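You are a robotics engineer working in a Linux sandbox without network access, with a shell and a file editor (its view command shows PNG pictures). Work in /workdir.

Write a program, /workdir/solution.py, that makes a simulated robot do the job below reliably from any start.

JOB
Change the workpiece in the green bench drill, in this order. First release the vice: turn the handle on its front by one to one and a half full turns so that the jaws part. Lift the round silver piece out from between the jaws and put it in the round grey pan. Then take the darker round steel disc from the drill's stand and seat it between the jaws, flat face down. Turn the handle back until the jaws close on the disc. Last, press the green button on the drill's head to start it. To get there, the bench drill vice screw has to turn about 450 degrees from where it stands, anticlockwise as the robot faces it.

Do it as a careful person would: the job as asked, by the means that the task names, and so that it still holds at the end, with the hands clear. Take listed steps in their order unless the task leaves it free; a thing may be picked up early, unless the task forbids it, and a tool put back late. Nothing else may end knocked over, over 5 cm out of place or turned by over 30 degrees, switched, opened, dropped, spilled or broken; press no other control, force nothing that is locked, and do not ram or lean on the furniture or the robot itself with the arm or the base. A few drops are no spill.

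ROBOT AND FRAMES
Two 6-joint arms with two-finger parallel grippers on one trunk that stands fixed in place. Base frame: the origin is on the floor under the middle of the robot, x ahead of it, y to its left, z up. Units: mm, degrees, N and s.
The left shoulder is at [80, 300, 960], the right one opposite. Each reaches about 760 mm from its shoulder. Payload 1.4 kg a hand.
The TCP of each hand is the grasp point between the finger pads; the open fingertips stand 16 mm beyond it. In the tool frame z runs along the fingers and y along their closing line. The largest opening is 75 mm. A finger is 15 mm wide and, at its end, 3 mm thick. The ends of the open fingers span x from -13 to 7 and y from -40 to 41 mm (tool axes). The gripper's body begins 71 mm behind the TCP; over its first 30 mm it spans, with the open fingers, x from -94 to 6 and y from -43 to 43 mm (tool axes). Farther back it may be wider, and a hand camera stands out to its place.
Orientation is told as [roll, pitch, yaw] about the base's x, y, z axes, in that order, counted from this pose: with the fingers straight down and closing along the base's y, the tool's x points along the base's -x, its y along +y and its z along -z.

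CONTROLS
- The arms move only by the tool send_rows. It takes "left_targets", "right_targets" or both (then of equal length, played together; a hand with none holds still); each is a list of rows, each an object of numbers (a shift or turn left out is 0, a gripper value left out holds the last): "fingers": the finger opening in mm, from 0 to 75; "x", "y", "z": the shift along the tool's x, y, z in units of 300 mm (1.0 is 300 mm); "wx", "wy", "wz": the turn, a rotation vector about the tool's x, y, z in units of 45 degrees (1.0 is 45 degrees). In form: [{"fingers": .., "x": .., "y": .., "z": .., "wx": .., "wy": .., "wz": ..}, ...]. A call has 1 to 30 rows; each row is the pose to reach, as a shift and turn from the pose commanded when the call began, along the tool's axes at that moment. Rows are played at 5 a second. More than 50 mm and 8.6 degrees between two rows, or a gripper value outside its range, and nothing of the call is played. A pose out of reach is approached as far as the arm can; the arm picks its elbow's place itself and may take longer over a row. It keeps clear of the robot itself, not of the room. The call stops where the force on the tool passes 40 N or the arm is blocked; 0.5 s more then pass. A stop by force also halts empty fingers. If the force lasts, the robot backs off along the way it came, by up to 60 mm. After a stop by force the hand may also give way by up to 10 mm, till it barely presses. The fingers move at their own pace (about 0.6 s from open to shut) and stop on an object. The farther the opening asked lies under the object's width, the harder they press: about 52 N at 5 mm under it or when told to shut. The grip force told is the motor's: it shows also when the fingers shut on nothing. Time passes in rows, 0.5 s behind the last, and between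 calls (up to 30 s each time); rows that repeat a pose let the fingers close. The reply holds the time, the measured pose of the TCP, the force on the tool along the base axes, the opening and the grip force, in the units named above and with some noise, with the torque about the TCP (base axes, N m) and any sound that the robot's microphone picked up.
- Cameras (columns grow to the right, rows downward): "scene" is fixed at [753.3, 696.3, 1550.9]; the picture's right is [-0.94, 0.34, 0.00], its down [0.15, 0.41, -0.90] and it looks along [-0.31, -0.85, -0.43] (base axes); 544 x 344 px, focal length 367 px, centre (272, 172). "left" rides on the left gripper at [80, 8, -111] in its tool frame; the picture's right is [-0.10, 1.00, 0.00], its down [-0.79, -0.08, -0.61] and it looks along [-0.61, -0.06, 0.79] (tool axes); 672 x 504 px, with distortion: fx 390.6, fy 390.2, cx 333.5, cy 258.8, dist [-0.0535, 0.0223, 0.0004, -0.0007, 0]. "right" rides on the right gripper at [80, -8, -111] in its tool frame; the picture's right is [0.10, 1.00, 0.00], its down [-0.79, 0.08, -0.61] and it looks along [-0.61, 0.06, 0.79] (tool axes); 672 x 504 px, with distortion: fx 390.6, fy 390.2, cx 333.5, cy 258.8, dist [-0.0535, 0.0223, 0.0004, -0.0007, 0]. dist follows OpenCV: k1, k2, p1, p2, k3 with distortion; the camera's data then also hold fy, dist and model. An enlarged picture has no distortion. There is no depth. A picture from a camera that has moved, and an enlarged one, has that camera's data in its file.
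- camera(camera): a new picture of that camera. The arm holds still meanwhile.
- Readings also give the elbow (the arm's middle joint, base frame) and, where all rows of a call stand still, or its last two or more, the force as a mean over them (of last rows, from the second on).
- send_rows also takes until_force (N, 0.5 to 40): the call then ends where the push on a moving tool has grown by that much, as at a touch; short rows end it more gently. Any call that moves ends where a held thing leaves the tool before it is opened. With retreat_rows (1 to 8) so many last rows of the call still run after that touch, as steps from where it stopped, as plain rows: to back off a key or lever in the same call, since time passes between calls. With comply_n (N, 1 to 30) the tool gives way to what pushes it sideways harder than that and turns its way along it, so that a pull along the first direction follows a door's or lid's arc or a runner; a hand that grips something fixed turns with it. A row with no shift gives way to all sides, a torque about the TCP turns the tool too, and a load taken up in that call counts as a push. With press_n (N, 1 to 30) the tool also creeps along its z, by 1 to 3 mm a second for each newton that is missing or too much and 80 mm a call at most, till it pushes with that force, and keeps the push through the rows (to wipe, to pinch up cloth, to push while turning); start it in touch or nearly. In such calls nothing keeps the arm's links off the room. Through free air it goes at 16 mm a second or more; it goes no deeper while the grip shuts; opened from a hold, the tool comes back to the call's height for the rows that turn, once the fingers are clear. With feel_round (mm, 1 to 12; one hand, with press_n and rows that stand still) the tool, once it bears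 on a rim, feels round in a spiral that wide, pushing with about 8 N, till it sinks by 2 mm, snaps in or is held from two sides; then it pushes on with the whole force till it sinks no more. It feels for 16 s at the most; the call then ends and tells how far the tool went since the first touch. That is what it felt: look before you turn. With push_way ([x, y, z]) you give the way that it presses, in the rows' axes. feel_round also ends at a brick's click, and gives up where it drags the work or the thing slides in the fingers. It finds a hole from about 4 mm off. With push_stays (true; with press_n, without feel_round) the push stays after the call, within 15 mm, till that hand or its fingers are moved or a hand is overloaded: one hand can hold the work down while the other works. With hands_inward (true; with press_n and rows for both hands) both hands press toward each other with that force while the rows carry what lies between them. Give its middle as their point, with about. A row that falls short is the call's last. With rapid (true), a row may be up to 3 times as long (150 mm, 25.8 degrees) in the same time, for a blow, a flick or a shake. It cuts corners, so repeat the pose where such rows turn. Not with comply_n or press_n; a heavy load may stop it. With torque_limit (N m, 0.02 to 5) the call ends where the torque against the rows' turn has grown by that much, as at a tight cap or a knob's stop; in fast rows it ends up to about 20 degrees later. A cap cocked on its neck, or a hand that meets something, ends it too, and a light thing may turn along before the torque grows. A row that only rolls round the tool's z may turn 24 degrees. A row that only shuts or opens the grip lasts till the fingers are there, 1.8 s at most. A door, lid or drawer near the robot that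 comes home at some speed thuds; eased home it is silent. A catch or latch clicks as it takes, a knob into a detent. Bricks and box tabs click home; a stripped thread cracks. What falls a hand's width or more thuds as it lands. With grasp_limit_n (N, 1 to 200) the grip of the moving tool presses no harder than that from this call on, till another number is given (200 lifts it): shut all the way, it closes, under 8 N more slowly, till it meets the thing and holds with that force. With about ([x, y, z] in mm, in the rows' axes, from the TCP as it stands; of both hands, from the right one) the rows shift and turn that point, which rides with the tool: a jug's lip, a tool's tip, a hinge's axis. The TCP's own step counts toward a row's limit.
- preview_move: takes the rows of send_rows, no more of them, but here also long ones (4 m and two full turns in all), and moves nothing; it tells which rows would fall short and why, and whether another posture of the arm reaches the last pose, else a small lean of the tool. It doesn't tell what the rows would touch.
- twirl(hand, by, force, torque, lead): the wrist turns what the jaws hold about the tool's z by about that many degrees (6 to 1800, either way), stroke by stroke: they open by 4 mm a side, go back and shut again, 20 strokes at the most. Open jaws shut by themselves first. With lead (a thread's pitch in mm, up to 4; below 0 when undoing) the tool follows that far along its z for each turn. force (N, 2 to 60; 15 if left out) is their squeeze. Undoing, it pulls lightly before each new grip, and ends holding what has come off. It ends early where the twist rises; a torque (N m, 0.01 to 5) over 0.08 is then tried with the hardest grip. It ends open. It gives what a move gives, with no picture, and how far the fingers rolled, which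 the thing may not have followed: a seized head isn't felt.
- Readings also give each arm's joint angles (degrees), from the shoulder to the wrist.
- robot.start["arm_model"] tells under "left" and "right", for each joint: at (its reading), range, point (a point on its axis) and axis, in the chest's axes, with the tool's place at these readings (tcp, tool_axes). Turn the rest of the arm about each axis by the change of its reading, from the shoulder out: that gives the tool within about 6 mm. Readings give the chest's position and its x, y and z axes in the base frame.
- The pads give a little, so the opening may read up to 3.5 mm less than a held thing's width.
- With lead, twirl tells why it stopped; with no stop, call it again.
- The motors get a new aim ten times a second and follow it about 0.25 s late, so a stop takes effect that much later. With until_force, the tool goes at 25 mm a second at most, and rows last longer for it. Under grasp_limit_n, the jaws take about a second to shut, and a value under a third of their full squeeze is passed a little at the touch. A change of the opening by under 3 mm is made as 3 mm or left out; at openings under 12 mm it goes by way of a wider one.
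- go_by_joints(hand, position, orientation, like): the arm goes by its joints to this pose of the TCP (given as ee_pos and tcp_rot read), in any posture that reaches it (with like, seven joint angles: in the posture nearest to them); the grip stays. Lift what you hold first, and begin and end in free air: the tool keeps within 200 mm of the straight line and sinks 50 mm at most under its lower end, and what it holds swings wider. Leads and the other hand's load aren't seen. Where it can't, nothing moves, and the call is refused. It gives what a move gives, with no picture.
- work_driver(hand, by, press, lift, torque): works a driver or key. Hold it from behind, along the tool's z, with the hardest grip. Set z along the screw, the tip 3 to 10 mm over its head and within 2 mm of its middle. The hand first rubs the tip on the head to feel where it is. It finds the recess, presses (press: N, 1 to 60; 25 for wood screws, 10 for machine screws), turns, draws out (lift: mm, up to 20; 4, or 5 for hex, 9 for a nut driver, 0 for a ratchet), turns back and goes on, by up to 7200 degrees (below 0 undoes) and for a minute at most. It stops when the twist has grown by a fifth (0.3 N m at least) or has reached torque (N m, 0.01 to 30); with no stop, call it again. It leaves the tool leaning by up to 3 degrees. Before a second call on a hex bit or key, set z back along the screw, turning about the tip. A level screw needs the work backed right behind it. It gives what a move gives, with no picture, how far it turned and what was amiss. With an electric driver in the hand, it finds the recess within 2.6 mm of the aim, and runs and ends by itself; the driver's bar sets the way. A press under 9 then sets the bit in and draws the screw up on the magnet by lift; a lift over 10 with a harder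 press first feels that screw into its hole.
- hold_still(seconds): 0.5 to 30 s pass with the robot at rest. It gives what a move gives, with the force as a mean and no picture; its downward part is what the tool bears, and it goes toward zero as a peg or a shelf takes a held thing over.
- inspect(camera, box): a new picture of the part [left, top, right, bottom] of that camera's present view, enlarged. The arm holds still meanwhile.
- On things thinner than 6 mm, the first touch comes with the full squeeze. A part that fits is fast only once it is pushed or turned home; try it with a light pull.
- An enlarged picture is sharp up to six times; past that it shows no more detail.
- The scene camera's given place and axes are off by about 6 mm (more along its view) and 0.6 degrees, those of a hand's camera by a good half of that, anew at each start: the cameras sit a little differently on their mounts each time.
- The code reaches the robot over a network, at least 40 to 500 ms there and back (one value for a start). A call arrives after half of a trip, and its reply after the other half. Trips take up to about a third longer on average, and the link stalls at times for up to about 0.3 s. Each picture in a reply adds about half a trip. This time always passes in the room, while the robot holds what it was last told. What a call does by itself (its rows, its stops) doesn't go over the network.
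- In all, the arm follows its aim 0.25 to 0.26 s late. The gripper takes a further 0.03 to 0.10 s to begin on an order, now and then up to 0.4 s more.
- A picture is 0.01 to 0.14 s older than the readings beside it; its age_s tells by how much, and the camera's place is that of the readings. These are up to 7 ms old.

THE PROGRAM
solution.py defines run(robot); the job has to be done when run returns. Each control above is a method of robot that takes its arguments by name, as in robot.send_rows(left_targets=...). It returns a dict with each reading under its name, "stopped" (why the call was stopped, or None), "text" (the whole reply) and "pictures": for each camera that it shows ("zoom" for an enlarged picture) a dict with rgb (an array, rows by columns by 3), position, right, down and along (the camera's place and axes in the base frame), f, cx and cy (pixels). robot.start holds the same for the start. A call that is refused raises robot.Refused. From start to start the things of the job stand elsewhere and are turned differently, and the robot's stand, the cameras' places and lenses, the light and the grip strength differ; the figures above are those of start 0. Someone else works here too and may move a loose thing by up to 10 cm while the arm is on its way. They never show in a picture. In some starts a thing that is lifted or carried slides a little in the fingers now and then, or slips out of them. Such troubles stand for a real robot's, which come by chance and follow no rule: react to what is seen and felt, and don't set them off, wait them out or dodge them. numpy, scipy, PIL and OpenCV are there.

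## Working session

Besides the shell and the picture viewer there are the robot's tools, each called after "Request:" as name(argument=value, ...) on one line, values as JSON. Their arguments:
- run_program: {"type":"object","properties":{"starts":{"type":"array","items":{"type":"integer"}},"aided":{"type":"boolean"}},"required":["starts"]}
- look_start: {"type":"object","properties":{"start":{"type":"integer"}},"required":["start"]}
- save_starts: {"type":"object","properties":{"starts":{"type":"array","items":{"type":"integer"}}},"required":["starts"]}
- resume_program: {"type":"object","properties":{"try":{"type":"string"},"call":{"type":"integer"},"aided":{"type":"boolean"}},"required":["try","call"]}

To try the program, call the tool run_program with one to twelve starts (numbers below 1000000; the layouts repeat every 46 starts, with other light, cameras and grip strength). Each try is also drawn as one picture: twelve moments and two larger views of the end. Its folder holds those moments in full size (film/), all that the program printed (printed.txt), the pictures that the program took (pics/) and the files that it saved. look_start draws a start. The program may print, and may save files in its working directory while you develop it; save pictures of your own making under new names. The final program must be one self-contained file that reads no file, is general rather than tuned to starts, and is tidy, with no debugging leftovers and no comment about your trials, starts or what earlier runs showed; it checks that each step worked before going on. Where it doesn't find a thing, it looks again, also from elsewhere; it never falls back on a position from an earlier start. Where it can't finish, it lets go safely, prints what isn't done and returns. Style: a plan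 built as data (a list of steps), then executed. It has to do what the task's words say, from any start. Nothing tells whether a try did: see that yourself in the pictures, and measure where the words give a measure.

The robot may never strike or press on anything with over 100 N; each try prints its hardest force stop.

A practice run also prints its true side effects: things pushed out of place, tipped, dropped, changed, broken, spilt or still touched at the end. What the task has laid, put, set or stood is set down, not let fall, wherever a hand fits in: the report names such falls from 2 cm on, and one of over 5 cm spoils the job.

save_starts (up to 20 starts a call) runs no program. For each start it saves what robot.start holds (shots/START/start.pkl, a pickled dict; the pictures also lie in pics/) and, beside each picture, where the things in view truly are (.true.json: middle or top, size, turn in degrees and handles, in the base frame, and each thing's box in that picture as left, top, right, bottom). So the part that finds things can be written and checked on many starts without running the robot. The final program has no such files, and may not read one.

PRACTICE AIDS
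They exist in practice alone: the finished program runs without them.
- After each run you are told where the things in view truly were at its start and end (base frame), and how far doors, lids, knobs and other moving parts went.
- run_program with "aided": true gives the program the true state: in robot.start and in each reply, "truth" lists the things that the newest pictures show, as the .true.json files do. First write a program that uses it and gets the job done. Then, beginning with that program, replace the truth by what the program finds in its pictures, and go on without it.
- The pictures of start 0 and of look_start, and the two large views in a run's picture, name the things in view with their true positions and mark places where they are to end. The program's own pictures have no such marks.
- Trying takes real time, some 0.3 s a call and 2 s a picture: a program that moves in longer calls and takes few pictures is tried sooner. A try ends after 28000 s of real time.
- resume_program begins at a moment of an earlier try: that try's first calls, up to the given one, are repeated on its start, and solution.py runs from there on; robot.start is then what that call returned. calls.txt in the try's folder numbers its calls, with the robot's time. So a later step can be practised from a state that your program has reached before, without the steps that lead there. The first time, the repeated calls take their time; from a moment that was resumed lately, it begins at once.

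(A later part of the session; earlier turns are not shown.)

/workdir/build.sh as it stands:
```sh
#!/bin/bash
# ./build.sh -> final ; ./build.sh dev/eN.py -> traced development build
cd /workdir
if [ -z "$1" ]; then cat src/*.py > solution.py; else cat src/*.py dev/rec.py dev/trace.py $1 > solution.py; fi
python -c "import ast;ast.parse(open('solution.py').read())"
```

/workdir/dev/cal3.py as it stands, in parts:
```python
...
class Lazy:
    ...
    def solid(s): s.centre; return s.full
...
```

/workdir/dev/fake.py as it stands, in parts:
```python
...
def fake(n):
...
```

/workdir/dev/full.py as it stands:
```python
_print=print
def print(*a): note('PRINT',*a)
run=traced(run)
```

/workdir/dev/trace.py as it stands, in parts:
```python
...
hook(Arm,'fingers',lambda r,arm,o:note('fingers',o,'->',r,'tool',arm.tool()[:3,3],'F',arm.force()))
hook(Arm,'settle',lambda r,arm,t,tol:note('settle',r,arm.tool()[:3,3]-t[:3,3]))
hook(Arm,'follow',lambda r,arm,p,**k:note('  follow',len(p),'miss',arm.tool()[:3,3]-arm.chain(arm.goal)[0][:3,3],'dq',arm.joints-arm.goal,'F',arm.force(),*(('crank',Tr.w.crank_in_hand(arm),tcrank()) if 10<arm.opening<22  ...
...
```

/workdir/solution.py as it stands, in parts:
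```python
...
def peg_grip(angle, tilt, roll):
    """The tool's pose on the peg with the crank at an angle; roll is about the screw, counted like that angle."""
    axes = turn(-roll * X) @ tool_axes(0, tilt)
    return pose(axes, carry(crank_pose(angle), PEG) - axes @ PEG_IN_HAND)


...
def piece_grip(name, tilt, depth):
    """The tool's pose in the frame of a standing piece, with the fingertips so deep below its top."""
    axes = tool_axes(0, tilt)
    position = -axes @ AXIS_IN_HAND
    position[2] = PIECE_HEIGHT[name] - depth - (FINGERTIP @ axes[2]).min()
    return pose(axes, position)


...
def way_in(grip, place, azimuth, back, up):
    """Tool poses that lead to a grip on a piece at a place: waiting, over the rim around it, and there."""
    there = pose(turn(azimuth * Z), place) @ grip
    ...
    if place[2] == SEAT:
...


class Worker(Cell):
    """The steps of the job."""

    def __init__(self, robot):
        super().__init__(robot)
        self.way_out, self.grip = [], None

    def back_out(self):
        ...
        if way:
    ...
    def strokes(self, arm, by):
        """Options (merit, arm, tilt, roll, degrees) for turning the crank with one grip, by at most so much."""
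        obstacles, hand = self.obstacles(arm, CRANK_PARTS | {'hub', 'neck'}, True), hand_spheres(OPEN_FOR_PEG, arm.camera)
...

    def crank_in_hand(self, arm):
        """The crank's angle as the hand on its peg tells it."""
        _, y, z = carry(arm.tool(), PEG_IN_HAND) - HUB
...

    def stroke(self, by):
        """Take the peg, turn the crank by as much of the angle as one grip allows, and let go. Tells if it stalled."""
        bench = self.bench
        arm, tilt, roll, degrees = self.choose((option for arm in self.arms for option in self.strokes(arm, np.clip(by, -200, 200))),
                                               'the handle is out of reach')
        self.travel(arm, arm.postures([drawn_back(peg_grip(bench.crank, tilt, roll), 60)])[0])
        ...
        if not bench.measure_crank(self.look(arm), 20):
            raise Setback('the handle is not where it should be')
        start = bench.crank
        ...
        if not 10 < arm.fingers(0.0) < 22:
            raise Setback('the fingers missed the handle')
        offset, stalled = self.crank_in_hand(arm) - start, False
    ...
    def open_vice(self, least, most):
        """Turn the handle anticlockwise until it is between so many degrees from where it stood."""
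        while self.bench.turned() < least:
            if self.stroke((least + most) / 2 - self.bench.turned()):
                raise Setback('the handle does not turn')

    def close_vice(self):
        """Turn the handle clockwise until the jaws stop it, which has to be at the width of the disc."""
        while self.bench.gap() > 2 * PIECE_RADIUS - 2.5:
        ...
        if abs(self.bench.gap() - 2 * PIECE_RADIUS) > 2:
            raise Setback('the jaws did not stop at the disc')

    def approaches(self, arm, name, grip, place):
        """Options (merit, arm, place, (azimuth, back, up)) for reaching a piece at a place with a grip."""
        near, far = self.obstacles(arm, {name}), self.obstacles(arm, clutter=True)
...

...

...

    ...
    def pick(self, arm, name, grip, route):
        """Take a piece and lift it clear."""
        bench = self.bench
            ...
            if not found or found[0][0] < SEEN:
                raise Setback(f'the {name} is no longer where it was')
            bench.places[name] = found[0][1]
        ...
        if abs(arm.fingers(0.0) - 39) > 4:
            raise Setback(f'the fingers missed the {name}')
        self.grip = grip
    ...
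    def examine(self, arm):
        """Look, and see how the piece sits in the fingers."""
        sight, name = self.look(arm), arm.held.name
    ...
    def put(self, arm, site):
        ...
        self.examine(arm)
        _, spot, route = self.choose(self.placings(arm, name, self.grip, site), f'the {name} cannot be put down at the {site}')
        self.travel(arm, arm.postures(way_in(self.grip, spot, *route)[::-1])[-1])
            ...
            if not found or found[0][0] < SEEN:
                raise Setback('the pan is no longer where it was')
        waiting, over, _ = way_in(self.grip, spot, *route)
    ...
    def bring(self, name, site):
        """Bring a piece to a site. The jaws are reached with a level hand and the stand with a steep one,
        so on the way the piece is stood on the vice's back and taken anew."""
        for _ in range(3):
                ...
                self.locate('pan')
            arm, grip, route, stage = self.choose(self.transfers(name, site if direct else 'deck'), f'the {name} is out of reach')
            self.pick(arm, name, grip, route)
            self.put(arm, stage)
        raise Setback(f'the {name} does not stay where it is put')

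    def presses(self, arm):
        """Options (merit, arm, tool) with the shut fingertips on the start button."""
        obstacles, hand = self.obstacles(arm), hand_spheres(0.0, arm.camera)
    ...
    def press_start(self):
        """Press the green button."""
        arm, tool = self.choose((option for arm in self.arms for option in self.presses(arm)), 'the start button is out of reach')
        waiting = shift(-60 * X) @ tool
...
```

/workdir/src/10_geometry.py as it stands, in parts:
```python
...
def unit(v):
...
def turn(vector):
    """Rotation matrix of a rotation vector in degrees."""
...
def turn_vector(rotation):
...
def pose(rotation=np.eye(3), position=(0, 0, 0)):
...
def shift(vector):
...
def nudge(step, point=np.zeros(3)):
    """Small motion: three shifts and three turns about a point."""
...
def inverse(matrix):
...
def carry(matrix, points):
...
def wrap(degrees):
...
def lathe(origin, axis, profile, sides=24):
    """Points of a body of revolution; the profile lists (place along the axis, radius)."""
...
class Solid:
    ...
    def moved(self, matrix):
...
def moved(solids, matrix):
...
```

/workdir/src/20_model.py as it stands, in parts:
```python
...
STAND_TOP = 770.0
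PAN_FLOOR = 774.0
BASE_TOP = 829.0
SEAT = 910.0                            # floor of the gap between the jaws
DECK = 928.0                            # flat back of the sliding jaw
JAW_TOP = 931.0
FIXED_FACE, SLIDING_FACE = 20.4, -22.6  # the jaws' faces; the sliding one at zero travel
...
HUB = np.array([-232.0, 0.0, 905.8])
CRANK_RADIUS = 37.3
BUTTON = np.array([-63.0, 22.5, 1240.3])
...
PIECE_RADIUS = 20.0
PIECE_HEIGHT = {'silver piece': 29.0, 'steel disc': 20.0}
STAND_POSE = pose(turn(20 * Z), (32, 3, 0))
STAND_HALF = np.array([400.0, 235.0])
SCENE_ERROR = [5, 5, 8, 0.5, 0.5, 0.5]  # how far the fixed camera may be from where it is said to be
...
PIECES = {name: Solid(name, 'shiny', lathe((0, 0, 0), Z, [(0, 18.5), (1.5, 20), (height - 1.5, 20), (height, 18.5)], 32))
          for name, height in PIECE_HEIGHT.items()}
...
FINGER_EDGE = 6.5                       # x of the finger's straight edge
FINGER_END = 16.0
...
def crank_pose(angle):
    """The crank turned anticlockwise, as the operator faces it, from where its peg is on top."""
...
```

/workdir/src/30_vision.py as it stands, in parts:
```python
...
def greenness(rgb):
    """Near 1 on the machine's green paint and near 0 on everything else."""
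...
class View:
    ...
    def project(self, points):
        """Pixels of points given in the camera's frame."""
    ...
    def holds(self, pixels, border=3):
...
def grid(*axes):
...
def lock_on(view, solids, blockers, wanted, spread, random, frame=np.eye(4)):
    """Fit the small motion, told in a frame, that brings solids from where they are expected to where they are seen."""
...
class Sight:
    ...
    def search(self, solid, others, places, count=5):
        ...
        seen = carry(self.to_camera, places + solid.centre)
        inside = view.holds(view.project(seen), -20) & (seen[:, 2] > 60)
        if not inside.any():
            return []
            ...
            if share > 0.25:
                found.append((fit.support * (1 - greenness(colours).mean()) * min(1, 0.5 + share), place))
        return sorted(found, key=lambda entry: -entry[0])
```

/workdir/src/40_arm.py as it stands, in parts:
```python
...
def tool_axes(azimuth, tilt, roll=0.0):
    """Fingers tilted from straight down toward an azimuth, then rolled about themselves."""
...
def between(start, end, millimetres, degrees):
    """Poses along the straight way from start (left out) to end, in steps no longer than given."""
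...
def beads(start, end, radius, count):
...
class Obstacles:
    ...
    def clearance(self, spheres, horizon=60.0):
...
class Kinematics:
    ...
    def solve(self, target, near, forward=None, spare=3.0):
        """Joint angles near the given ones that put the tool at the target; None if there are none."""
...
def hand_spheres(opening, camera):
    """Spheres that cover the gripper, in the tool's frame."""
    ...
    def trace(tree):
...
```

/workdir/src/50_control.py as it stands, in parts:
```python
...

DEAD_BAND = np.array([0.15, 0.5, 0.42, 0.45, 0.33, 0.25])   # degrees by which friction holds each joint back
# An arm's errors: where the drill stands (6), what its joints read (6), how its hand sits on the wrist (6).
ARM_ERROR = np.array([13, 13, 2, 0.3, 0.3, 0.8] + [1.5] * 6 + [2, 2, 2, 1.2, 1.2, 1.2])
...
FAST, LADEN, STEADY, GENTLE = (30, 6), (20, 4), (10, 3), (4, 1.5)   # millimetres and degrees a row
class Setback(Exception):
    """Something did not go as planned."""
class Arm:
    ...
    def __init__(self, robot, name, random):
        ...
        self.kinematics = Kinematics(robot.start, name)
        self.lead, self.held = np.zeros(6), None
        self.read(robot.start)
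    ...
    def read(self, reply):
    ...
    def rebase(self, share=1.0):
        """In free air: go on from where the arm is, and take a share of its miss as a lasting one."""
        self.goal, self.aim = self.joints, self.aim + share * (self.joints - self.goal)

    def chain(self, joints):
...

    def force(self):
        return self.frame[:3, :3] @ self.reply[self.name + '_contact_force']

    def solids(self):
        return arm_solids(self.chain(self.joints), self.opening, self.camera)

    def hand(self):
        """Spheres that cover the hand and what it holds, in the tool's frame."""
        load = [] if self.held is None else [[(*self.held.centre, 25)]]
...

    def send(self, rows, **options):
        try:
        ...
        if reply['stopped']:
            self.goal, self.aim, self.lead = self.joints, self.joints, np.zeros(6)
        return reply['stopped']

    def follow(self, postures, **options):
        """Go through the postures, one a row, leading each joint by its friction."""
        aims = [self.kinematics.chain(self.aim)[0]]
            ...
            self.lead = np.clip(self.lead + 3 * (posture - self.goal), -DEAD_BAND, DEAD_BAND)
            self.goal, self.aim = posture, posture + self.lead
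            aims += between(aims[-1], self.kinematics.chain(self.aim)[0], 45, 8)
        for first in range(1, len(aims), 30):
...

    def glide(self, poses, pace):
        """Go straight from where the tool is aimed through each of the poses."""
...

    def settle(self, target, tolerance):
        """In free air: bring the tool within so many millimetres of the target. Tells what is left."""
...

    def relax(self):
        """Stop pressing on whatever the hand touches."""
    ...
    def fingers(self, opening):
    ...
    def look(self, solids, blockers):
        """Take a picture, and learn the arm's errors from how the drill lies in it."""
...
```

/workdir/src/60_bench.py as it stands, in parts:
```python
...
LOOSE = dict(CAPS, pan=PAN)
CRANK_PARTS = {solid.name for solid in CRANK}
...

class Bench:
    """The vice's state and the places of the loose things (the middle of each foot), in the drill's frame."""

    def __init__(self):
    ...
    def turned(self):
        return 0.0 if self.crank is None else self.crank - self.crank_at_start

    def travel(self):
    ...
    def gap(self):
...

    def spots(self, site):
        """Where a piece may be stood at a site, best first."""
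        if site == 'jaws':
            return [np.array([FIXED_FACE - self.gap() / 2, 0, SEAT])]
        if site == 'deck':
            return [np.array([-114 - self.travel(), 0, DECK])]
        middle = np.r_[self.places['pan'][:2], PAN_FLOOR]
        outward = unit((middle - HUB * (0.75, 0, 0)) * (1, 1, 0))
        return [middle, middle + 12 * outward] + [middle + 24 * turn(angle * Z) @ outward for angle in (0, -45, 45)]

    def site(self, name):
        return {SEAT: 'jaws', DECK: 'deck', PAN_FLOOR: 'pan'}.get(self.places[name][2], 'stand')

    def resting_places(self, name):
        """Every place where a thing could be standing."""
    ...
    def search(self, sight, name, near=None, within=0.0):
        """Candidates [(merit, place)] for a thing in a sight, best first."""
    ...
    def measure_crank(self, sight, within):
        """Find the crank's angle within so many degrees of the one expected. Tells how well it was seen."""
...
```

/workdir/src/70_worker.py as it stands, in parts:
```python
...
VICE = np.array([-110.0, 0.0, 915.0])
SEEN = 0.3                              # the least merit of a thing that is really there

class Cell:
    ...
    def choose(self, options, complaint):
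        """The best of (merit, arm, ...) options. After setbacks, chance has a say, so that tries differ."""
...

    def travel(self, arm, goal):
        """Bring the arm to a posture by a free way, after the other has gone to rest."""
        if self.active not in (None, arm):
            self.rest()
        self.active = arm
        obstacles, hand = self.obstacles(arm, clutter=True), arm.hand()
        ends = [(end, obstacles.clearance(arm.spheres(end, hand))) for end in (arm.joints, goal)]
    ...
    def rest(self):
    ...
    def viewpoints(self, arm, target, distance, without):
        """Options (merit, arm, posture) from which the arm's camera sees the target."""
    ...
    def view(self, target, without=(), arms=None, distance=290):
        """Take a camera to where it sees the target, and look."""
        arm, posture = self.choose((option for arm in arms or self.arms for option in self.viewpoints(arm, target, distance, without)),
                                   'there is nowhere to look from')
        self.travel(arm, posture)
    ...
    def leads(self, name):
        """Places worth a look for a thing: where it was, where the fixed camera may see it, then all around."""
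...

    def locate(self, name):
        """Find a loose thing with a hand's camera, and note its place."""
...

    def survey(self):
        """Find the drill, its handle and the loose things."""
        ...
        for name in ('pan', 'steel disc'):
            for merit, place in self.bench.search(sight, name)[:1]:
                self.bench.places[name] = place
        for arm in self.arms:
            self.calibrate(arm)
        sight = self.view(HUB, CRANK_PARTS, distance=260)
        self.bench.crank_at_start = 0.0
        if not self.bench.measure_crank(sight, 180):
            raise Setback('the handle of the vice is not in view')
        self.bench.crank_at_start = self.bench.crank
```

```bash
cd /workdir && cp -r src src_ctx2 && python - <<'EOF'
p='/workdir/src/50_control.py'; s=open(p).read()
s=s.replace("""DEAD_BAND = np.array([0.15, 0.5, 0.42, 0.45, 0.33, 0.25])   # degrees by which friction holds each joint back
""","""DEAD_BAND = np.array([0.15, 0.7, 0.5, 0.45, 0.28, 0.25])    # degrees by which friction holds each joint back
STIFFNESS = np.array([1400, 1400, 1400, 190, 190, 190])     # newton millimetres a degree
""")
s=s.replace("self.lead, self.held = np.zeros(6), None","self.lead, self.bias, self.held, self.weight = np.zeros(6), np.zeros(6), None, 0.0")
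s=s.replace("""        self.goal, self.aim = self.joints, self.aim + share * (self.joints - self.goal)
""","""        self.goal, self.bias = self.joints, self.bias + share * (self.goal - self.joints)
""")
s=s.replace("""            self.goal, self.aim, self.lead = self.joints, self.joints, np.zeros(6)
""","""            self.goal, self.aim, self.lead, self.bias = self.joints, self.joints - self.sag(self.joints), np.zeros(6), np.zeros(6)
""")
s=s.replace("""    def force(self):
        return self.frame[:3, :3] @ self.reply[self.name + '_contact_force']
""","""    def force(self):
        return self.frame[:3, :3] @ self.reply[self.name + '_contact_force']

    def sag(self, joints):
        \"\"\"Degrees by which each joint gives under the weight that the hand carries.\"\"\"
        tool, points, axes = self.chain(joints)
        return -self.weight * np.cross(axes, tool[:3, 3] - points)[:, 2] / STIFFNESS
""")
s=s.replace('''"""Go through the postures, one a row, leading each joint by its friction."""''','''"""Go through the postures, one a row, leading each joint by its friction and its load."""''')
s=s.replace("self.goal, self.aim = posture, posture + self.lead\n","self.goal, self.aim = posture, posture + self.lead + self.bias - self.sag(posture)\n")
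old=s[s.index("    def settle(self"):s.index("    def relax(self")]
s=s.replace(old,'''    def slide(self, vector, pace=GENTLE):
        self.glide([shift(vector) @ self.chain(self.goal)[0]], pace)

    def settle(self, target, limits):
        """In free air: bring the tool to the target, within limits along the drill's axes. Tells if it got there."""
        weights = 1 / np.r_[limits, 2.0, 2.0, 2.0]
        for attempt in range(9):
            tool, points, axes = self.chain(self.joints)
            miss = weights * np.r_[target[:3, 3] - tool[:3, 3], turn_vector(target[:3, :3] @ tool[:3, :3].T)]
            self.rebase()
            if np.abs(miss[:3]).max() < 1 and np.abs(miss[3:]).max() < 1.5:
                return True
            jacobian = weights * np.c_[np.radians(np.cross(axes, tool[:3, 3] - points)), axes]
            step = np.linalg.solve(jacobian @ jacobian.T + 0.15 * np.eye(6), jacobian @ miss)
            self.follow(np.linspace(self.goal, self.goal + step * (0.6 if attempt else 0.85), 3)[1:])
        return False

''')
open(p,'w').write(s)

p='/workdir/src/60_bench.py'; s=open(p).read()
old=s[s.index("    def spots(self"):s.index("    def resting_places")]
s=s.replace(old,'''    def spots(self, site):
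        """Where a piece may be stood at a site: [(drawback, place)]."""
        if site == 'jaws':
            return [(0, np.array([FIXED_FACE - self.gap() / 2, 0, SEAT]))]
        if site == 'deck':
            return [(drawback, np.array([x - self.travel(), 0, DECK])) for drawback, x in ((0, -116), (3, -141), (3, -95))]
        middle = np.r_[self.places['pan'][:2], PAN_FLOOR]
        outward = unit((middle - HUB * (0.75, 0, 0)) * (1, 1, 0))
        return [(0, middle), (3, middle + 12 * outward)] + [(6, middle + 24 * turn(angle * Z) @ outward) for angle in (0, -45, 45)]

''')
s=s.replace("""

class Bench:""","""

def site_of(place):
    return {SEAT: 'jaws', DECK: 'deck', PAN_FLOOR: 'pan'}.get(place[2], 'stand')


class Bench:""")
open(p,'w').write(s)

p='/workdir/src/30_vision.py'; s=open(p).read()
s=s.replace("""        inside = view.holds(view.project(seen), -20) & (seen[:, 2] > 60)
""","""        inside = view.holds(view.project(seen), -20) & (seen[:, 2] > 60) & (unit(seen) @ self.to_camera[:3, 2] < -0.17)
""")
s=s.replace("""                found.append((fit.support * (1 - greenness(colours).mean()) * min(1, 0.5 + share), place))""",
"""                found.append((fit.support * (1 - greenness(colours).mean()) * min(1, 0.35 + share), place))""")
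open(p,'w').write(s)

p='/workdir/src/20_model.py'; s=open(p).read()
s=s.replace("""PIECE_HEIGHT = {'silver piece': 29.0, 'steel disc': 20.0}
""","""PIECE_HEIGHT = {'silver piece': 29.0, 'steel disc': 20.0}
PIECE_WEIGHT = {'silver piece': 0.95, 'steel disc': 1.9}
""")
open(p,'w').write(s)
EOF
python - <<'EOF'
p='/workdir/src/70_worker.py'; s=open(p).read()
s=s.replace("SEEN = 0.3                              # the least merit of a thing that is really there","SEEN, STILL_THERE = 0.42, 0.25          # the least merit of a thing that is found, and of one that is found again")
old=s[s.index("    def locate(self"):s.index("    def survey(self")]
s=s.replace(old,'''    def recognise(self, sight, name, place):
        """Note where exactly a thing is that should be at a place. Tells if it is there."""
        found = self.bench.search(sight, name, place, 14)
        if found and found[0][0] > STILL_THERE:
            self.bench.places[name] = found[0][1]
            return True
        return False

    def locate(self, name):
        """Find a loose thing with a hand's camera, and note its place. Away from a lead, it has to be seen twice."""
        top = LOOSE[name].points[:, 2].max() * Z
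        for lead in self.leads(name):
            sight = self.view(lead + top, {name})
            found = self.bench.search(sight, name, lead, 16)
            if not found or found[0][0] < SEEN:
                found = self.bench.search(sight, name)
                if found and found[0][0] > SEEN:
                    lead = found[0][1]
                    found = self.bench.search(self.view(lead + top, {name}, distance=240), name, lead, 16)
            if found and found[0][0] > SEEN:
                self.bench.places[name] = found[0][1]
                return found[0][1]
        raise Setback(f'the {name} is nowhere to be seen')

    def find_crank(self, within):
        if not self.bench.measure_crank(self.view(HUB, CRANK_PARTS, distance=260), within):
            raise Setback('the handle of the vice is not in view')

''')
s=s.replace("""            for merit, place in self.bench.search(sight, name)[:1]:
                self.bench.places[name] = place
""","""            for place in [place for _, place in self.bench.search(sight, name) if site_of(place) == 'stand'][:1]:
                self.bench.places[name] = place
""")
s=s.replace("""        sight = self.view(HUB, CRANK_PARTS, distance=260)
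        self.bench.crank_at_start = 0.0
        if not self.bench.measure_crank(sight, 180):
            raise Setback('the handle of the vice is not in view')
""","""        self.find_crank(180)
""")
s=s.replace("""        \"\"\"Take a camera to where it sees the target, and look.\"\"\"
        arm, posture = self.choose((option for arm in arms or self.arms for option in self.viewpoints(arm, target, distance, without)),
""","""        \"\"\"Take a camera to where it sees the target, and look. An arm that holds something does all the looking.\"\"\"
        arms = arms or [arm for arm in self.arms if arm.held] or self.arms
        arm, posture = self.choose((option for arm in arms for option in self.viewpoints(arm, target, distance, without)),
""")
open(p,'w').write(s)
p='/workdir/src/60_bench.py'; s=open(p).read()
s=s.replace("return 0.0 if self.crank is None else self.crank - self.crank_at_start","return 0.0 if self.crank_at_start is None else self.crank - self.crank_at_start")
open(p,'w').write(s)
EOF
cat > src/80_skills.py <<'EOF'


# ---------------------------------------------------------------- the work

PEG = HUB + (-28, 0, CRANK_RADIUS)      # where the peg is thickest, with the crank upright
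PEG_IN_HAND = np.array([-3.0, 0.0, 2.0])
AXIS_IN_HAND = np.array([0.5, 0.0, 5.0])
FINGERTIP = np.array([(FINGER_EDGE, 0, FINGER_END), (-5.5, 0, FINGER_END)])
OPEN_FOR_PEG, OPEN_FOR_PIECE = 42.0, 58.0
RIMS = {SEAT: JAW_TOP, PAN_FLOOR: STAND_TOP + 40}
# Grips on a standing piece: the fingers' tilt, how deep their tips go below its top, and the grip's drawback.
LEVEL_GRIPS = [(80, 11, 0), (75, 11, 2), (85, 11, 4), (70, 11, 5)]
STEEP_GRIPS = [(30, 14, 0), (15, 14, 0), (0, 14, 0), (42, 14, 0), (-20, 14, 0), (50, 11, 2), (56, 9, 4)]
ROUGHLY, CLOSELY = (3.5, 3.5, 6.0), (1.5, 1.5, 3.5)


def peg_grip(angle, tilt, roll):
    """The tool's pose on the peg with the crank at an angle; roll is about the screw, counted like that angle."""
    axes = turn(-roll * X) @ tool_axes(0, tilt)
    return pose(axes, carry(crank_pose(angle), PEG) - axes @ PEG_IN_HAND)


def drawn_back(tool, distance):
    return tool @ shift(-distance * Z)


def tip_height(tool):
    return carry(tool, FINGERTIP)[:, 2].min()


def with_tips_at(tool, height):
    return shift((height - tip_height(tool)) * Z) @ tool


def piece_grip(name, tilt, depth):
    """The tool's pose in the frame of a standing piece, with the fingertips so deep below its top."""
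    axes = tool_axes(0, tilt)
    return with_tips_at(pose(axes, -axes @ AXIS_IN_HAND), PIECE_HEIGHT[name] - depth)


def way_in(grip, place, azimuth, back, up):
    """Tool poses that lead to a grip on a piece at a place: waiting, over the rim around it, and there."""
    there = pose(turn(azimuth * Z), place) @ grip
    over = shift((RIMS.get(place[2], place[2]) - place[2] + 11) * Z) @ there
    waiting = drawn_back(there, back)
    waiting[2, 3] = max(waiting[2, 3], over[2, 3]) + up
    return waiting, over, with_tips_at(there, JAW_TOP + 5) if place[2] == SEAT else there


def best(options):
    return max(options, default=None, key=lambda option: option[0])


class Worker(Cell):
    """The steps of the job."""

    def __init__(self, robot):
        super().__init__(robot)
        self.way_out, self.grip, self.spots = [], None, []

    def back_out(self):
        way, self.way_out = self.way_out, []
        if way:
            self.active.glide(way, STEADY)

    def strokes(self, arm, by):
        """Options (merit, arm, tilt, roll, degrees) for turning the crank with one grip, by at most so much."""
        obstacles, hand = self.obstacles(arm, CRANK_PARTS | {'hub', 'neck'}, True), hand_spheres(OPEN_FOR_PEG, arm.camera)
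        start, turns = self.bench.crank, np.linspace(0, by, int(abs(by) // 10) + 2)
        for tilt, roll in grid((85, 70, 55), np.arange(-100, 41, 20) * np.sign(by)):
            posture, room = None, 30.0
            for number, degrees in enumerate(turns):
                grip = peg_grip(start + degrees, tilt, roll + degrees)
                postures = arm.postures([drawn_back(grip, 60), grip], posture, spare=7)
                room = postures and min([room] + [obstacles.clearance(arm.spheres(joints, hand)) for joints in postures])
                if not postures or room < 8:
                    break
                posture = postures[1]
                if number:
                    yield abs(degrees) / 4 + room / 3 + tilt / 15, arm, tilt, roll, degrees

    def crank_in_hand(self, arm):
        """The crank's angle as the hand on its peg tells it."""
        _, y, z = carry(arm.tool(), PEG_IN_HAND) - HUB
        return self.bench.crank + wrap(np.degrees(np.arctan2(y, z)) - self.bench.crank)

    def stroke(self, by):
        """Take the peg, turn the crank by as much of the angle as one grip allows, and let go. Tells if it stalled."""
        bench = self.bench
        arm, tilt, roll, degrees = self.choose((option for arm in self.arms for option in self.strokes(arm, np.clip(by, -200, 200))),
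                                               'the handle is out of reach')
        self.travel(arm, arm.postures([drawn_back(peg_grip(bench.crank, tilt, roll), 60)])[0], OPEN_FOR_PEG)
        planned = bench.crank
        if not bench.measure_crank(self.look(arm), 20) or abs(bench.crank - planned) > 12:
            self.find_crank(90)
            raise Setback('the handle is not where it should be')
        start = bench.crank
        grip = peg_grip(start, tilt, roll)
        arm.settle(drawn_back(grip, 55), ROUGHLY)
        self.way_out = [drawn_back(grip, 60)]
        arm.glide([grip], STEADY)
        arm.settle(grip, (2.0, 2.5, 2.5))
        if not 10 < arm.fingers(0.0) < 22:
            raise Setback('the fingers missed the handle')
        offset, stalled, self.way_out = self.crank_in_hand(arm) - start, False, []
        for part in np.array_split(np.linspace(0, degrees, int(abs(degrees) // 5) + 2)[1:], int(abs(degrees) // 30) + 1):
            arm.trace([peg_grip(start + step, tilt, roll + step) for step in part])
            bench.crank = self.crank_in_hand(arm) - offset
            stalled = abs(start + part[-1] - bench.crank) > 20
            if stalled:
                break
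        self.leave_crank(arm)
        return stalled

    def leave_crank(self, arm):
        arm.relax()
        arm.fingers(OPEN_FOR_PEG)
        arm.glide([drawn_back(arm.tool(), 60)], STEADY)
        self.bench.measure_crank(self.look(arm), 40)

    def open_vice(self, least, most):
        """Turn the handle anticlockwise until it is between so many degrees from where it stood."""
        while self.bench.turned() < least:
            if self.stroke((least + most) / 2 - self.bench.turned()):
                raise Setback('the handle does not turn')

    def close_vice(self):
        """Turn the handle clockwise until the jaws stop it, which has to be at the width of the disc."""
        while self.bench.gap() > 2 * PIECE_RADIUS - 2.5:
            if self.stroke(-200):
                break
        if abs(self.bench.gap() - 2 * PIECE_RADIUS) > 2:
            raise Setback('the jaws did not stop at the disc')

    def gauge(self, arm, name, opening):
        """A measure of the room that the arm has in a posture, aside from a piece. Fingertips need less of it."""
        obstacles, hand = self.obstacles(arm, {name}), hand_spheres(opening, arm.camera)

        def room(joints):
            spheres = arm.spheres(joints, hand)
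            fine = spheres[:, 3] < 5
            return min(obstacles.clearance(spheres[~fine]) - 3, 3 * obstacles.clearance(spheres[fine]) + 3)
        return room

    def approaches(self, arm, name, grip, place):
        """Options (merit, arm, place, (azimuth, back, up)) for reaching a piece at a place with a grip."""
        room, near, far = self.gauge(arm, name, OPEN_FOR_PIECE), self.obstacles(arm, {name}), self.obstacles(arm, clutter=True)
        piece = np.c_[carry(inverse(grip), lathe((0, 0, 0), Z, [(6, 18), (PIECE_HEIGHT[name], 18)], 12)), np.full(24, 2)]
        hand = np.r_[hand_spheres(OPEN_FOR_PIECE, arm.camera), piece]
        for azimuth in np.arange(-165, 181, 15):
            _, over, there = way_in(grip, place, azimuth, 0, 0)
            postures = arm.postures([there, over], spare=4)
            inner = min(map(room, postures)) if postures else 0
            for back, up in ((70, 4), (110, 4), (110, 35), (150, 20), (45, 45)) if inner > 0 else ():
                waiting = way_in(grip, place, azimuth, back, up)[0]
                outer = arm.postures(between(over, waiting, 25, 10), postures[1], 4)
                if outer:
                    passage = min(min(room(joints), 3 * near.clearance(arm.spheres(joints, piece)[:24])) for joints in outer)
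                    aloft = far.clearance(arm.spheres(outer[-1], hand))
                    seen = carry(arm.mount @ inverse(waiting), place + PIECE_HEIGHT[name] * Z)
                    framed = np.clip(30 + np.degrees(np.arctan2(seen[1], seen[2])), 0, 10)
                    if min(passage, aloft) > 0:
                        merit = min(inner, passage, 20) + min(aloft, 20) / 4 + min(arm.leeway(postures[0]), 25) / 3 + framed - back / 60
                        yield merit, arm, place, (azimuth, back, up)

    def placings(self, arm, name, grip, spots):
        for drawback, spot in spots:
            for merit, *rest in self.approaches(arm, name, grip, spot):
                yield merit - drawback, *rest

    def transfers(self, name, place, spots):
        """Options (merit, arm, grip, route) for taking a piece at a place so that it can be put down at one of the spots."""
        sites = {site_of(place)} | {site_of(spot) for _, spot in spots}
        grips = STEEP_GRIPS if 'jaws' not in sites else LEVEL_GRIPS if sites <= {'jaws', 'deck'} else []
        for arm, (tilt, depth, drawback) in itertools.product(self.arms, grips):
            grip = piece_grip(name, tilt, depth)
            take = best(self.approaches(arm, name, grip, place))
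            put = take and best(self.placings(arm, name, grip, spots))
            if put:
                yield min(take[0], put[0]) + (take[0] + put[0]) / 10 - drawback, arm, grip, take[3]

    def stages(self, name, spots):
        """Spots on the vice's back from which a piece can be taken on to one of the given spots."""
        for drawback, stage in self.bench.spots('deck'):
            onward = best(self.transfers(name, stage, spots))
            if onward:
                yield drawback + max(0, 35 - onward[0]), stage

    def shoves(self, arm, name):
        """Options (merit, arm, poses) for pushing a piece into the open with the edge of the shut fingers."""
        place, room = self.bench.places[name], self.gauge(arm, name, 0.0)
        things = self.obstacles(arm, {name, 'stand', 'base'} if place[2] == BASE_TOP else {name, 'stand'})
        for azimuth, tilt, roll, length in grid(np.arange(-165, 181, 15), (40, 50, 56, 62), (90, -90), (40, 70)):
            axes = tool_axes(azimuth, tilt, roll)
            way, end = axes[:, 0], place + length * axes[:, 0]
            beside = pose(axes, place + turn(azimuth * Z) @ (12, 0, 7) - (PIECE_RADIUS + 9) * way - axes @ FINGERTIP[0])
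            pushed = shift((length + 9) * way) @ beside
            poses = [drawn_back(beside, 120), beside, pushed, drawn_back(shift(-8 * way) @ pushed, 120)]
            inside = (abs(carry(inverse(STAND_POSE), end)[:2]) < STAND_HALF - 45).all()
            if inside and things.clearance(beads(place + 10 * way + 10 * Z, end + 10 * Z, PIECE_RADIUS, 4)) > 4:
                postures = arm.postures(poses[1:2], spare=4)
                if postures and room(postures[0]) > 0:
                    postures = arm.postures(poses[:1] + [step for pair in zip(poses, poses[1:]) for step in between(*pair, 25, 10)], spare=4)
                    if postures and min(map(room, postures)) > 0:
                        yield min(map(room, postures)) + things.clearance(beads(end + 30 * Z, end + 150 * Z, 0, 5), 70) / 2, arm, poses

    def shove(self, name):
        """Push a piece that cannot be gripped where it lies into the open."""
        place = self.bench.places[name]
        arm, poses = self.choose((option for arm in self.arms for option in self.shoves(arm, name)), f'the {name} is out of reach')
        self.travel(arm, arm.postures(poses)[0], 0.0)
        if not self.recognise(self.look(arm), name, place):
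            raise Setback(f'the {name} is no longer where it was')
        waiting, beside, pushed, clear = (shift(self.bench.places[name] - place) @ tool for tool in poses)
        arm.settle(waiting, ROUGHLY)
        self.way_out = [waiting]
        arm.glide([drawn_back(beside, 30)], STEADY)
        arm.settle(drawn_back(beside, 30), (2.0, 2.0, 3.5))
        arm.glide([beside], STEADY)
        arm.settle(beside, (2.5, 2.5, 3.5))
        arm.glide([pushed], GENTLE)
        self.bench.places[name] += beside[:3, 0] * (np.linalg.norm(pushed[:3, 3] - beside[:3, 3]) - 12)
        self.way_out = [clear @ shift(120 * Z), clear]
        self.back_out()

    def pick(self, arm, name, grip, route):
        """Take a piece and lift it clear."""
        bench = self.bench
        self.travel(arm, arm.postures(way_in(grip, bench.places[name], *route)[::-1])[-1], OPEN_FOR_PIECE)
        in_jaws, sight = site_of(bench.places[name]) == 'jaws', self.look(arm)
        if not in_jaws and not self.recognise(sight, name, bench.places[name]):
            raise Setback(f'the {name} is no longer where it was')
        waiting, over, there = way_in(grip, bench.places[name], *route)
        arm.settle(waiting, ROUGHLY)
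        self.way_out = [over, waiting]
        arm.glide([over], STEADY)
        self.look(arm)
        arm.settle(over, (2.0, 2.0, 6.0))
        arm.glide([there], STEADY)
        arm.settle(there, CLOSELY)
        if in_jaws:
            arm.slide((JAW_TOP - 9 - tip_height(arm.tool())) * Z)
        if abs(arm.fingers(0.0) - 39) > 4:
            raise Setback(f'the fingers missed the {name}')
        self.grip = inverse(pose(turn(route[0] * Z), bench.places.pop(name))) @ arm.tool()
        self.grip[1, 3] = 0.0
        arm.held, arm.weight = PIECES[name].moved(inverse(self.grip)), PIECE_WEIGHT[name]
        arm.glide([over], GENTLE)
        arm.settle(over, (4.0, 4.0, 5.0))
        self.way_out = [waiting]
        self.back_out()

    def examine(self, arm):
        """Look, and see how the piece sits in the fingers."""
        sight, name = self.look(arm), arm.held.name
        centre = shift(arm.held.centre)
        fit = lock_on(sight.view, [arm.held.moved(arm.mount)], sight.blockers, lambda solid: solid.name == name,
                      np.diag(np.square([3, 0.7, 3, 0.7, 3, 0.7])), self.random, arm.mount @ centre)
        if fit.support > 0.25:
            self.grip = self.grip @ centre @ inverse(nudge(fit.values)) @ inverse(centre)
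            arm.held = PIECES[name].moved(inverse(self.grip))
        return sight

    def put(self, arm, spots):
        """Stand the piece in the hand at one of the spots, and let go."""
        bench, name = self.bench, arm.held.name
        self.examine(arm)
        _, spot, route = self.choose(self.placings(arm, name, self.grip, spots), f'the {name} cannot be put down')
        self.travel(arm, arm.postures(way_in(self.grip, spot, *route)[::-1])[-1])
        sight, site = self.examine(arm), site_of(spot)
        if site == 'pan':
            pan = bench.places['pan']
            if not self.recognise(sight, 'pan', pan):
                raise Setback('the pan is no longer where it was')
            spot = spot + bench.places['pan'] - pan
        waiting, over, _ = way_in(self.grip, spot, *route)
        arm.settle(waiting, ROUGHLY)
        self.way_out = [over, waiting]
        arm.glide([over], STEADY)
        self.examine(arm)
        there = pose(turn(route[0] * Z), spot) @ self.grip
        ready = shift(((JAW_TOP - SEAT) * (site == 'jaws') + 7) * Z) @ there
        arm.glide([ready], GENTLE)
        arm.settle(ready, (0.9, 2.5, 3.5) if site == 'jaws' else (2.5, 2.5, 3.5))
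        lowest = JAW_TOP if site == 'jaws' else tip_height(there)
        arm.slide((lowest - 3 - tip_height(arm.tool())) * Z)
        arm.weight = 0.0
        arm.slide(-5 * Z)
        if tip_height(arm.tool()) > lowest + 5:
            arm.weight = PIECE_WEIGHT[name]
            raise Setback(f'the {name} does not go down')
        arm.fingers(OPEN_FOR_PIECE)
        arm.held, bench.places[name] = None, spot
        self.back_out()

    def bring(self, name, site):
        """Bring a piece to a site. The jaws are reached with a level hand and the stand with a steep one,
        so on the way the piece is stood on the vice's back and taken anew."""
        bench = self.bench
        for arm in self.arms:
            if arm.held:
                self.put_somewhere(arm, site)
        for _ in range(6):
            place = self.locate(name)
            if site_of(place) == site:
                return
            if site == 'pan' and (site_of(place) != 'jaws' or site not in bench.places):
                self.locate('pan')
            spots = bench.spots(site)
            options = list(self.transfers(name, place, spots))
            if not options:
                spots = list(self.stages(name, spots))
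                options = list(self.transfers(name, place, spots))
            if not options and site_of(place) == 'stand':
                self.shove(name)
                continue
            arm, grip, route = self.choose(options, f'the {name} is out of reach')
            self.pick(arm, name, grip, route)
            self.put(arm, spots)
        raise Setback(f'the {name} does not stay where it is put')

    def put_somewhere(self, arm, site):
        """Put the piece in the hand down at a site or, where its grip does not allow that, on the vice's back."""
        if site == 'pan':
            self.locate('pan')
        spots = self.bench.spots(site)
        self.put(arm, spots if any(self.placings(arm, arm.held.name, self.grip, spots)) else self.bench.spots('deck'))

    def presses(self, arm):
        """Options (merit, arm, tool) with the shut fingertips on the start button."""
        obstacles, hand = self.obstacles(arm), hand_spheres(0.0, arm.camera)
        for azimuth, tilt, roll in grid((0, -15, 15, -30, 30), (90, 100, 110, 120), (0, -45, 45)):
            axes = tool_axes(azimuth, tilt, roll)
            tool = pose(axes, BUTTON - axes @ FINGERTIP.mean(0))
            postures = arm.postures([shift(along * X) @ tool for along in (-60, -15, 15)], spare=2)
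            room = postures and obstacles.clearance(arm.spheres(postures[1], hand))
            if postures and room > 8:
                yield min(room, 12) + min(arm.leeway(postures[2]), 30) / 2 + 60 * axes[0, 2] - abs(roll) / 20, arm, tool

    def press_start(self):
        """Press the green button."""
        arm, tool = self.choose((option for arm in self.arms for option in self.presses(arm)), 'the start button is out of reach')
        waiting = shift(-60 * X) @ tool
        self.travel(arm, arm.postures([waiting])[0], 0.0)
        self.look(arm)
        arm.settle(waiting, ROUGHLY)
        self.way_out = [waiting]
        arm.glide([shift(-12 * X) @ tool], STEADY)
        self.look(arm)
        arm.settle(shift(-8 * X) @ tool, (3.0, 2.0, 2.5))
        arm.slide(6 * X)
        for _ in range(5):
            arm.slide(3 * X)
        self.back_out()
        self.look(arm)

    def recover(self):
        """After a setback: let go of anything but a piece that is safely held, and get back into the open."""
        self.setbacks += 1
        arm = self.active
        if arm is None:
            return
        arm.send([{}])
        if arm.held and arm.opening < 30:
            arm.held, arm.weight = None, 0.0
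        if not arm.held and np.linalg.norm(carry(arm.tool(), PEG_IN_HAND) - HUB) < 65:
            self.way_out = []
            self.leave_crank(arm)
        elif not arm.held and self.way_out and arm.opening < OPEN_FOR_PIECE - 3 and arm.tool()[2, 3] < BUTTON[2] - 100:
            arm.fingers(OPEN_FOR_PIECE)
        self.back_out()
EOF
cat > src/90_plan.py <<'EOF'


# ---------------------------------------------------------------- the plan

ATTEMPTS = 7
PLAN = [
    ('find the drill and the things around it', Worker.survey, ()),
    ('release the vice', Worker.open_vice, (405, 465)),
    ('put the silver piece in the pan', Worker.bring, ('silver piece', 'pan')),
    ('seat the steel disc between the jaws', Worker.bring, ('steel disc', 'jaws')),
    ('close the jaws on the disc', Worker.close_vice, ()),
    ('start the drill', Worker.press_start, ()),
    ('draw the hands back', Worker.rest, ()),
]


def attempt(worker, step, arguments):
    """Try a step until it has worked. Tells if it did."""
    worker.setbacks = 0
    for _ in range(ATTEMPTS):
        try:
            if worker.setbacks:
                worker.recover()
            step(worker, *arguments)
            return True
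        except Setback as setback:
            print('setback:', setback)
            worker.setbacks += 1
    return False


def run(robot):
    worker = Worker(robot)
    for number, (what, step, arguments) in enumerate(PLAN):
        if not attempt(worker, step, arguments):
            print('not done:', '; '.join(entry[0] for entry in PLAN[number:]))
            return
        print('done:', what)
EOF
python - <<'EOF'
p='/workdir/src/80_skills.py'; s=open(p).read()
s=s.replace("""        self.setbacks += 1
        arm = self.active
""","""        arm = self.active
""")
s=s.replace("self.way_out, self.grip, self.spots = [], None, []","self.way_out, self.grip = [], None")
open(p,'w').write(s)
p='/workdir/src/50_control.py'; s=open(p).read()
old=s[s.index("    def glide(self"):s.index("    def slide(self")]
s=s.replace(old,'''    def trace(self, poses):
        """Go through the poses, one a row."""
        postures = self.postures(poses, self.goal, 0.5)
        if postures is None:
            raise Setback(f'the {self.name} arm cannot follow its way')
        self.follow(postures)

    def glide(self, poses, pace):
        """Go straight from where the tool is aimed through each of the poses."""
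        corners = [self.chain(self.goal)[0]] + list(poses)
        self.trace([step for pair in zip(corners, corners[1:]) for step in between(*pair, *pace)])

''')
s=s.replace('''    def send(self''','''    def leeway(self, joints):
        """Degrees to the nearest end of a joint's range."""
        return np.minimum(joints - self.kinematics.low, self.kinematics.high - joints).min()

    def send(self''')
open(p,'w').write(s)
p='/workdir/src/70_worker.py'; s=open(p).read()
s=s.replace('''    def travel(self, arm, goal):
        """Bring the arm to a posture by a free way, after the other has gone to rest."""
        if self.active not in (None, arm):
            self.rest()
        self.active = arm
''','''    def travel(self, arm, goal, opening=None):
        """Bring the arm to a posture by a free way, after the other has gone to rest."""
        if self.active not in (None, arm):
            self.rest()
        self.active = arm
        if opening is not None and abs(arm.opening - opening) > 2:
            arm.fingers(opening)
''')
open(p,'w').write(s)
EOF
cat > dev/plan1.py <<'EOF'
exec(open('/workdir/dev/fake.py').read())
def fmt(m):
    if not m: return 'NONE'
    tilt=round(np.degrees(np.arctan2(m[2][0,2],-m[2][2,2])))
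    return f'{m[1].name[0]}{m[0]:.0f} t{tilt} {tuple(int(x) for x in m[3])}'
for n in [int(a) for a in sys.argv[1:]]:
    w=fake(n); b=w.bench; t=time.time(); b.crank+=435; out=[]
    for name,site in (('silver piece','pan'),('steel disc','jaws')):
        for k in range(5):
            place=b.places[name]
            if site_of(place)==site: break
            spots=b.spots(site); m=best(w.transfers(name,place,spots))
            if not m: spots=list(w.stages(name,spots)); m=best(w.transfers(name,place,spots))
            if not m and site_of(place)=='stand':
                m=best(o for a in w.arms for o in w.shoves(a,name))
                if not m: out.append('NO SHOVE'); break
                b.places[name]=place+m[2][1][:3,0]*(np.linalg.norm(m[2][2][:3,3]-m[2][1][:3,3])-12); b.places[name][2]=place[2]; out.append(f'shove {m[1].name[0]}{m[0]:.0f} to {b.places[name][:2]}'); continue
            out.append(fmt(m))
            if not m: break
            del b.places[name]; p=best(w.placings(m[1],name,m[2],spots)); b.places[name]=p[2]; out[-1]+=f'>{p[2][0]:.0f}{tuple(int(x) for x in p[3])}'
    print(n,' | '.join(out),round(time.time()-t),flush=True)
EOF
export OMP_NUM_THREADS=1 OPENBLAS_NUM_THREADS=1; (python dev/plan1.py 0 5 8 19 39 34 > /tmp/a.txt 2>&1 &  python dev/plan1.py 11 33 28 17 31 4 > /tmp/b.txt 2>&1; wait); cat /tmp/a.txt /tmp/b.txt
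```

```text
0 r46 t80 (45, 70, 4)>-121(45, 70, 4) | r51 t42 (45, 70, 4)>-211(0, 70, 4) | r50 t42 (30, 70, 4)>-121(30, 70, 4) | r47 t75 (45, 70, 4)>-4(75, 70, 4) 79
5 r51 t80 (90, 70, 4)>-121(45, 70, 4) | r51 t42 (30, 70, 4)>-181(75, 70, 4) | shove l37 to [-295.  -15.] | l43 t56 (15, 45, 45)>-121(-60, 70, 4) | r50 t80 (45, 70, 4)>-4(90, 70, 4) 111
8 l50 t80 (-90, 70, 4)>-121(-105, 70, 4) | r47 t50 (-30, 70, 4)>-221(60, 110, 4) | shove l36 to [-180.  104.] | l47 t42 (-90, 70, 4)>-146(-75, 70, 4) | l50 t80 (-105, 70, 4)>-4(-90, 70, 4) 86
19 r33 t85 (45, 70, 4)>-146(45, 70, 4) | r32 t56 (30, 70, 4)>-199(75, 110, 4) | r45 t56 (0, 110, 4)>-121(45, 70, 4) | r34 t85 (75, 70, 4)>-4(45, 70, 4) 45
39 r51 t80 (90, 70, 4)>-121(45, 70, 4) | r41 t50 (45, 70, 4)>-189(75, 110, 4) | l43 t56 (-15, 110, 4)>-146(15, 70, 4) | r50 t80 (45, 70, 4)>-4(90, 70, 4) 59
34 r46 t80 (45, 70, 4)>-121(45, 70, 4) | r36 t56 (0, 70, 4)>-206(75, 110, 4) | r50 t42 (60, 70, 4)>-121(30, 70, 4) | r47 t75 (45, 70, 4)>-4(75, 70, 4) 63
11 l50 t80 (-90, 70, 4)>-121(-105, 70, 4) | r51 t42 (0, 70, 4)>-227(-15, 70, 4) | shove l32 to [-198.   93.] | l45 t50 (-90, 110, 4)>-121(-75, 70, 4) | l50 t80 (-90, 70, 4)>-4(-90, 70, 4) 93
33 l50 t80 (-90, 70, 4)>-121(-105, 70, 4) | r51 t42 (-15, 70, 4)>-224(-15, 70, 4) | shove l18 to [-265.  -15.] | r24 t56 (30, 110, 4)>-121(-45, 70, 4) | l50 t80 (-90, 70, 4)>-4(-90, 70, 4) 88
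28 r46 t80 (60, 70, 4)>-121(45, 70, 4) | r51 t42 (15, 70, 4)>-294(15, 70, 4) | shove l28 to [-201.   98.] | l43 t56 (-60, 110, 4)>-121(-30, 70, 4) | r47 t75 (45, 70, 4)>-4(75, 70, 4) 89
17 l50 t80 (-90, 70, 4)>-121(-105, 70, 4) | r42 t56 (-60, 70, 4)>-274(-15, 110, 4) | l27 t50 (-90, 110, 4)>-121(-90, 70, 4) | l50 t80 (-90, 70, 4)>-4(-90, 70, 4) 58
31 l50 t80 (-90, 70, 4)>-121(-105, 70, 4) | r48 t50 (-45, 70, 4)>-247(-15, 110, 4) | l40 t50 (-90, 110, 4)>-121(-90, 70, 4) | l50 t80 (-90, 70, 4)>-4(-90, 70, 4) 73
4 r50 t80 (90, 70, 4)>-121(45, 70, 4) | r45 t50 (0, 70, 4)>-231(75, 110, 4) | l46 t56 (-75, 110, 4)>-121(-60, 70, 4) | r50 t80 (45, 70, 4)>-4(90, 70, 4) 71
```

```bash
cd /workdir && sed -i "s/note('settle',r,arm.tool()/note('settle',bool(r),arm.tool()/" dev/trace.py && ./build.sh dev/full.py
```

```text
(no output)
```

Request:
run_program(starts=[0,8], aided=true)

```text
start 0: the program ran to its end; ended at 3 s after 1 calls; force stops 0; side effects: none; picture: runs/013_start0/film.png
truly, at the start (base frame, mm): bench drill vice screw middle [522.0, -3.0, 908.0], turned to 450.0 degrees (shut -2700.0, open 4095.0); aluminium billet middle [727.0, -78.0, 924.0], turned -180.0 degrees; drip pan top [488.0, -125.0, 774.0], turned -108.0 degrees; steel billet middle [416.0, 6.0, 780.0], turned -53.0 degrees; bench drill vice top [726.0, -77.0, 910.0], turned -110.0 degrees; bench drill start button middle [683.0, -38.0, 1240.0], slid to -0.0 (shut 0.0, open 4.0); drip pan middle [488.0, -125.0, 790.0], turned -108.0 degrees; bench drill vice jaw middle [636.0, -45.0, 908.0], slid to 5.0 (shut -30.0, open 46.0); bench drill spindle middle [729.0, -79.0, 1093.0], turned to 0.0 degrees (shut 0.0, open 360.0)
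truly, at the end (base frame, mm): bench drill vice screw middle [522.0, -3.0, 908.0], turned to 450.0 degrees (shut -2700.0, open 4095.0); aluminium billet middle [727.0, -78.0, 924.0], turned -180.0 degrees; drip pan top [488.0, -125.0, 774.0], turned -108.0 degrees; steel billet middle [416.0, 6.0, 780.0], turned -53.0 degrees; bench drill vice top [726.0, -77.0, 910.0], turned -110.0 degrees; bench drill start button middle [683.0, -38.0, 1240.0], slid to -0.0 (shut 0.0, open 4.0); drip pan middle [488.0, -125.0, 790.0], turned -108.0 degrees; bench drill vice jaw middle [636.0, -45.0, 908.0], slid to 5.0 (shut -30.0, open 46.0); bench drill spindle middle [729.0, -79.0, 1093.0], turned to 0.0 degrees (shut 0.0, open 360.0)
truly, parts that move: bench drill vice screw turns from -2700 (shut) to 4095 (open) degrees: 450 at the start, 450 to 450 on the way, 450 at the end; bench drill start button slides from 0 (shut) to 4 (open) mm: -0 at the start, -0 to -0 on the way, -0 at the end; bench drill vice jaw slides from -30 (shut) to 46 (open) mm: 5 at the start, 5 to 5 on the way, 5 at the end; bench drill spindle turns from 0 (shut) to 360 (open) degrees: 0 at the start, 0 to 0 on the way, 0 at the end

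start 8: the program ran to its end; ended at 4 s after 1 calls; force stops 0; side effects: none; picture: runs/013_start8/film.png
truly, at the start (base frame, mm): bench drill vice screw middle [513.0, -57.0, 908.0], turned to 450.0 degrees (shut -2700.0, open 4095.0); aluminium billet middle [711.0, 35.0, 924.0], turned -135.0 degrees; drip pan top [551.0, -142.0, 774.0], turned 49.0 degrees; steel billet middle [499.0, -13.0, 780.0], turned 111.0 degrees; bench drill vice top [709.0, 34.0, 910.0], turned -65.0 degrees; bench drill start button middle [651.0, 32.0, 1240.0], slid to -0.0 (shut 0.0, open 4.0); drip pan middle [551.0, -142.0, 790.0], turned 49.0 degrees; bench drill vice jaw middle [623.0, -6.0, 908.0], slid to 5.0 (shut -30.0, open 46.0)
truly, at the end (base frame, mm): bench drill vice screw middle [513.0, -57.0, 908.0], turned to 450.0 degrees (shut -2700.0, open 4095.0); aluminium billet middle [711.0, 35.0, 924.0], turned -135.0 degrees; drip pan top [551.0, -142.0, 774.0], turned 49.0 degrees; steel billet middle [499.0, -13.0, 780.0], turned 111.0 degrees; bench drill vice top [709.0, 34.0, 910.0], turned -65.0 degrees; bench drill start button middle [651.0, 32.0, 1240.0], slid to -0.0 (shut 0.0, open 4.0); drip pan middle [551.0, -142.0, 790.0], turned 49.0 degrees; bench drill vice jaw middle [623.0, -6.0, 908.0], slid to 5.0 (shut -30.0, open 46.0)
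truly, parts that move: bench drill vice screw turns from -2700 (shut) to 4095 (open) degrees: 450 at the start, 450 to 450 on the way, 450 at the end; bench drill start button slides from 0 (shut) to 4 (open) mm: -0 at the start, -0 to -0 on the way, -0 at the end; bench drill vice jaw slides from -30 (shut) to 46 (open) mm: 5 at the start, 5 to 5 on the way, 5 at the end
```

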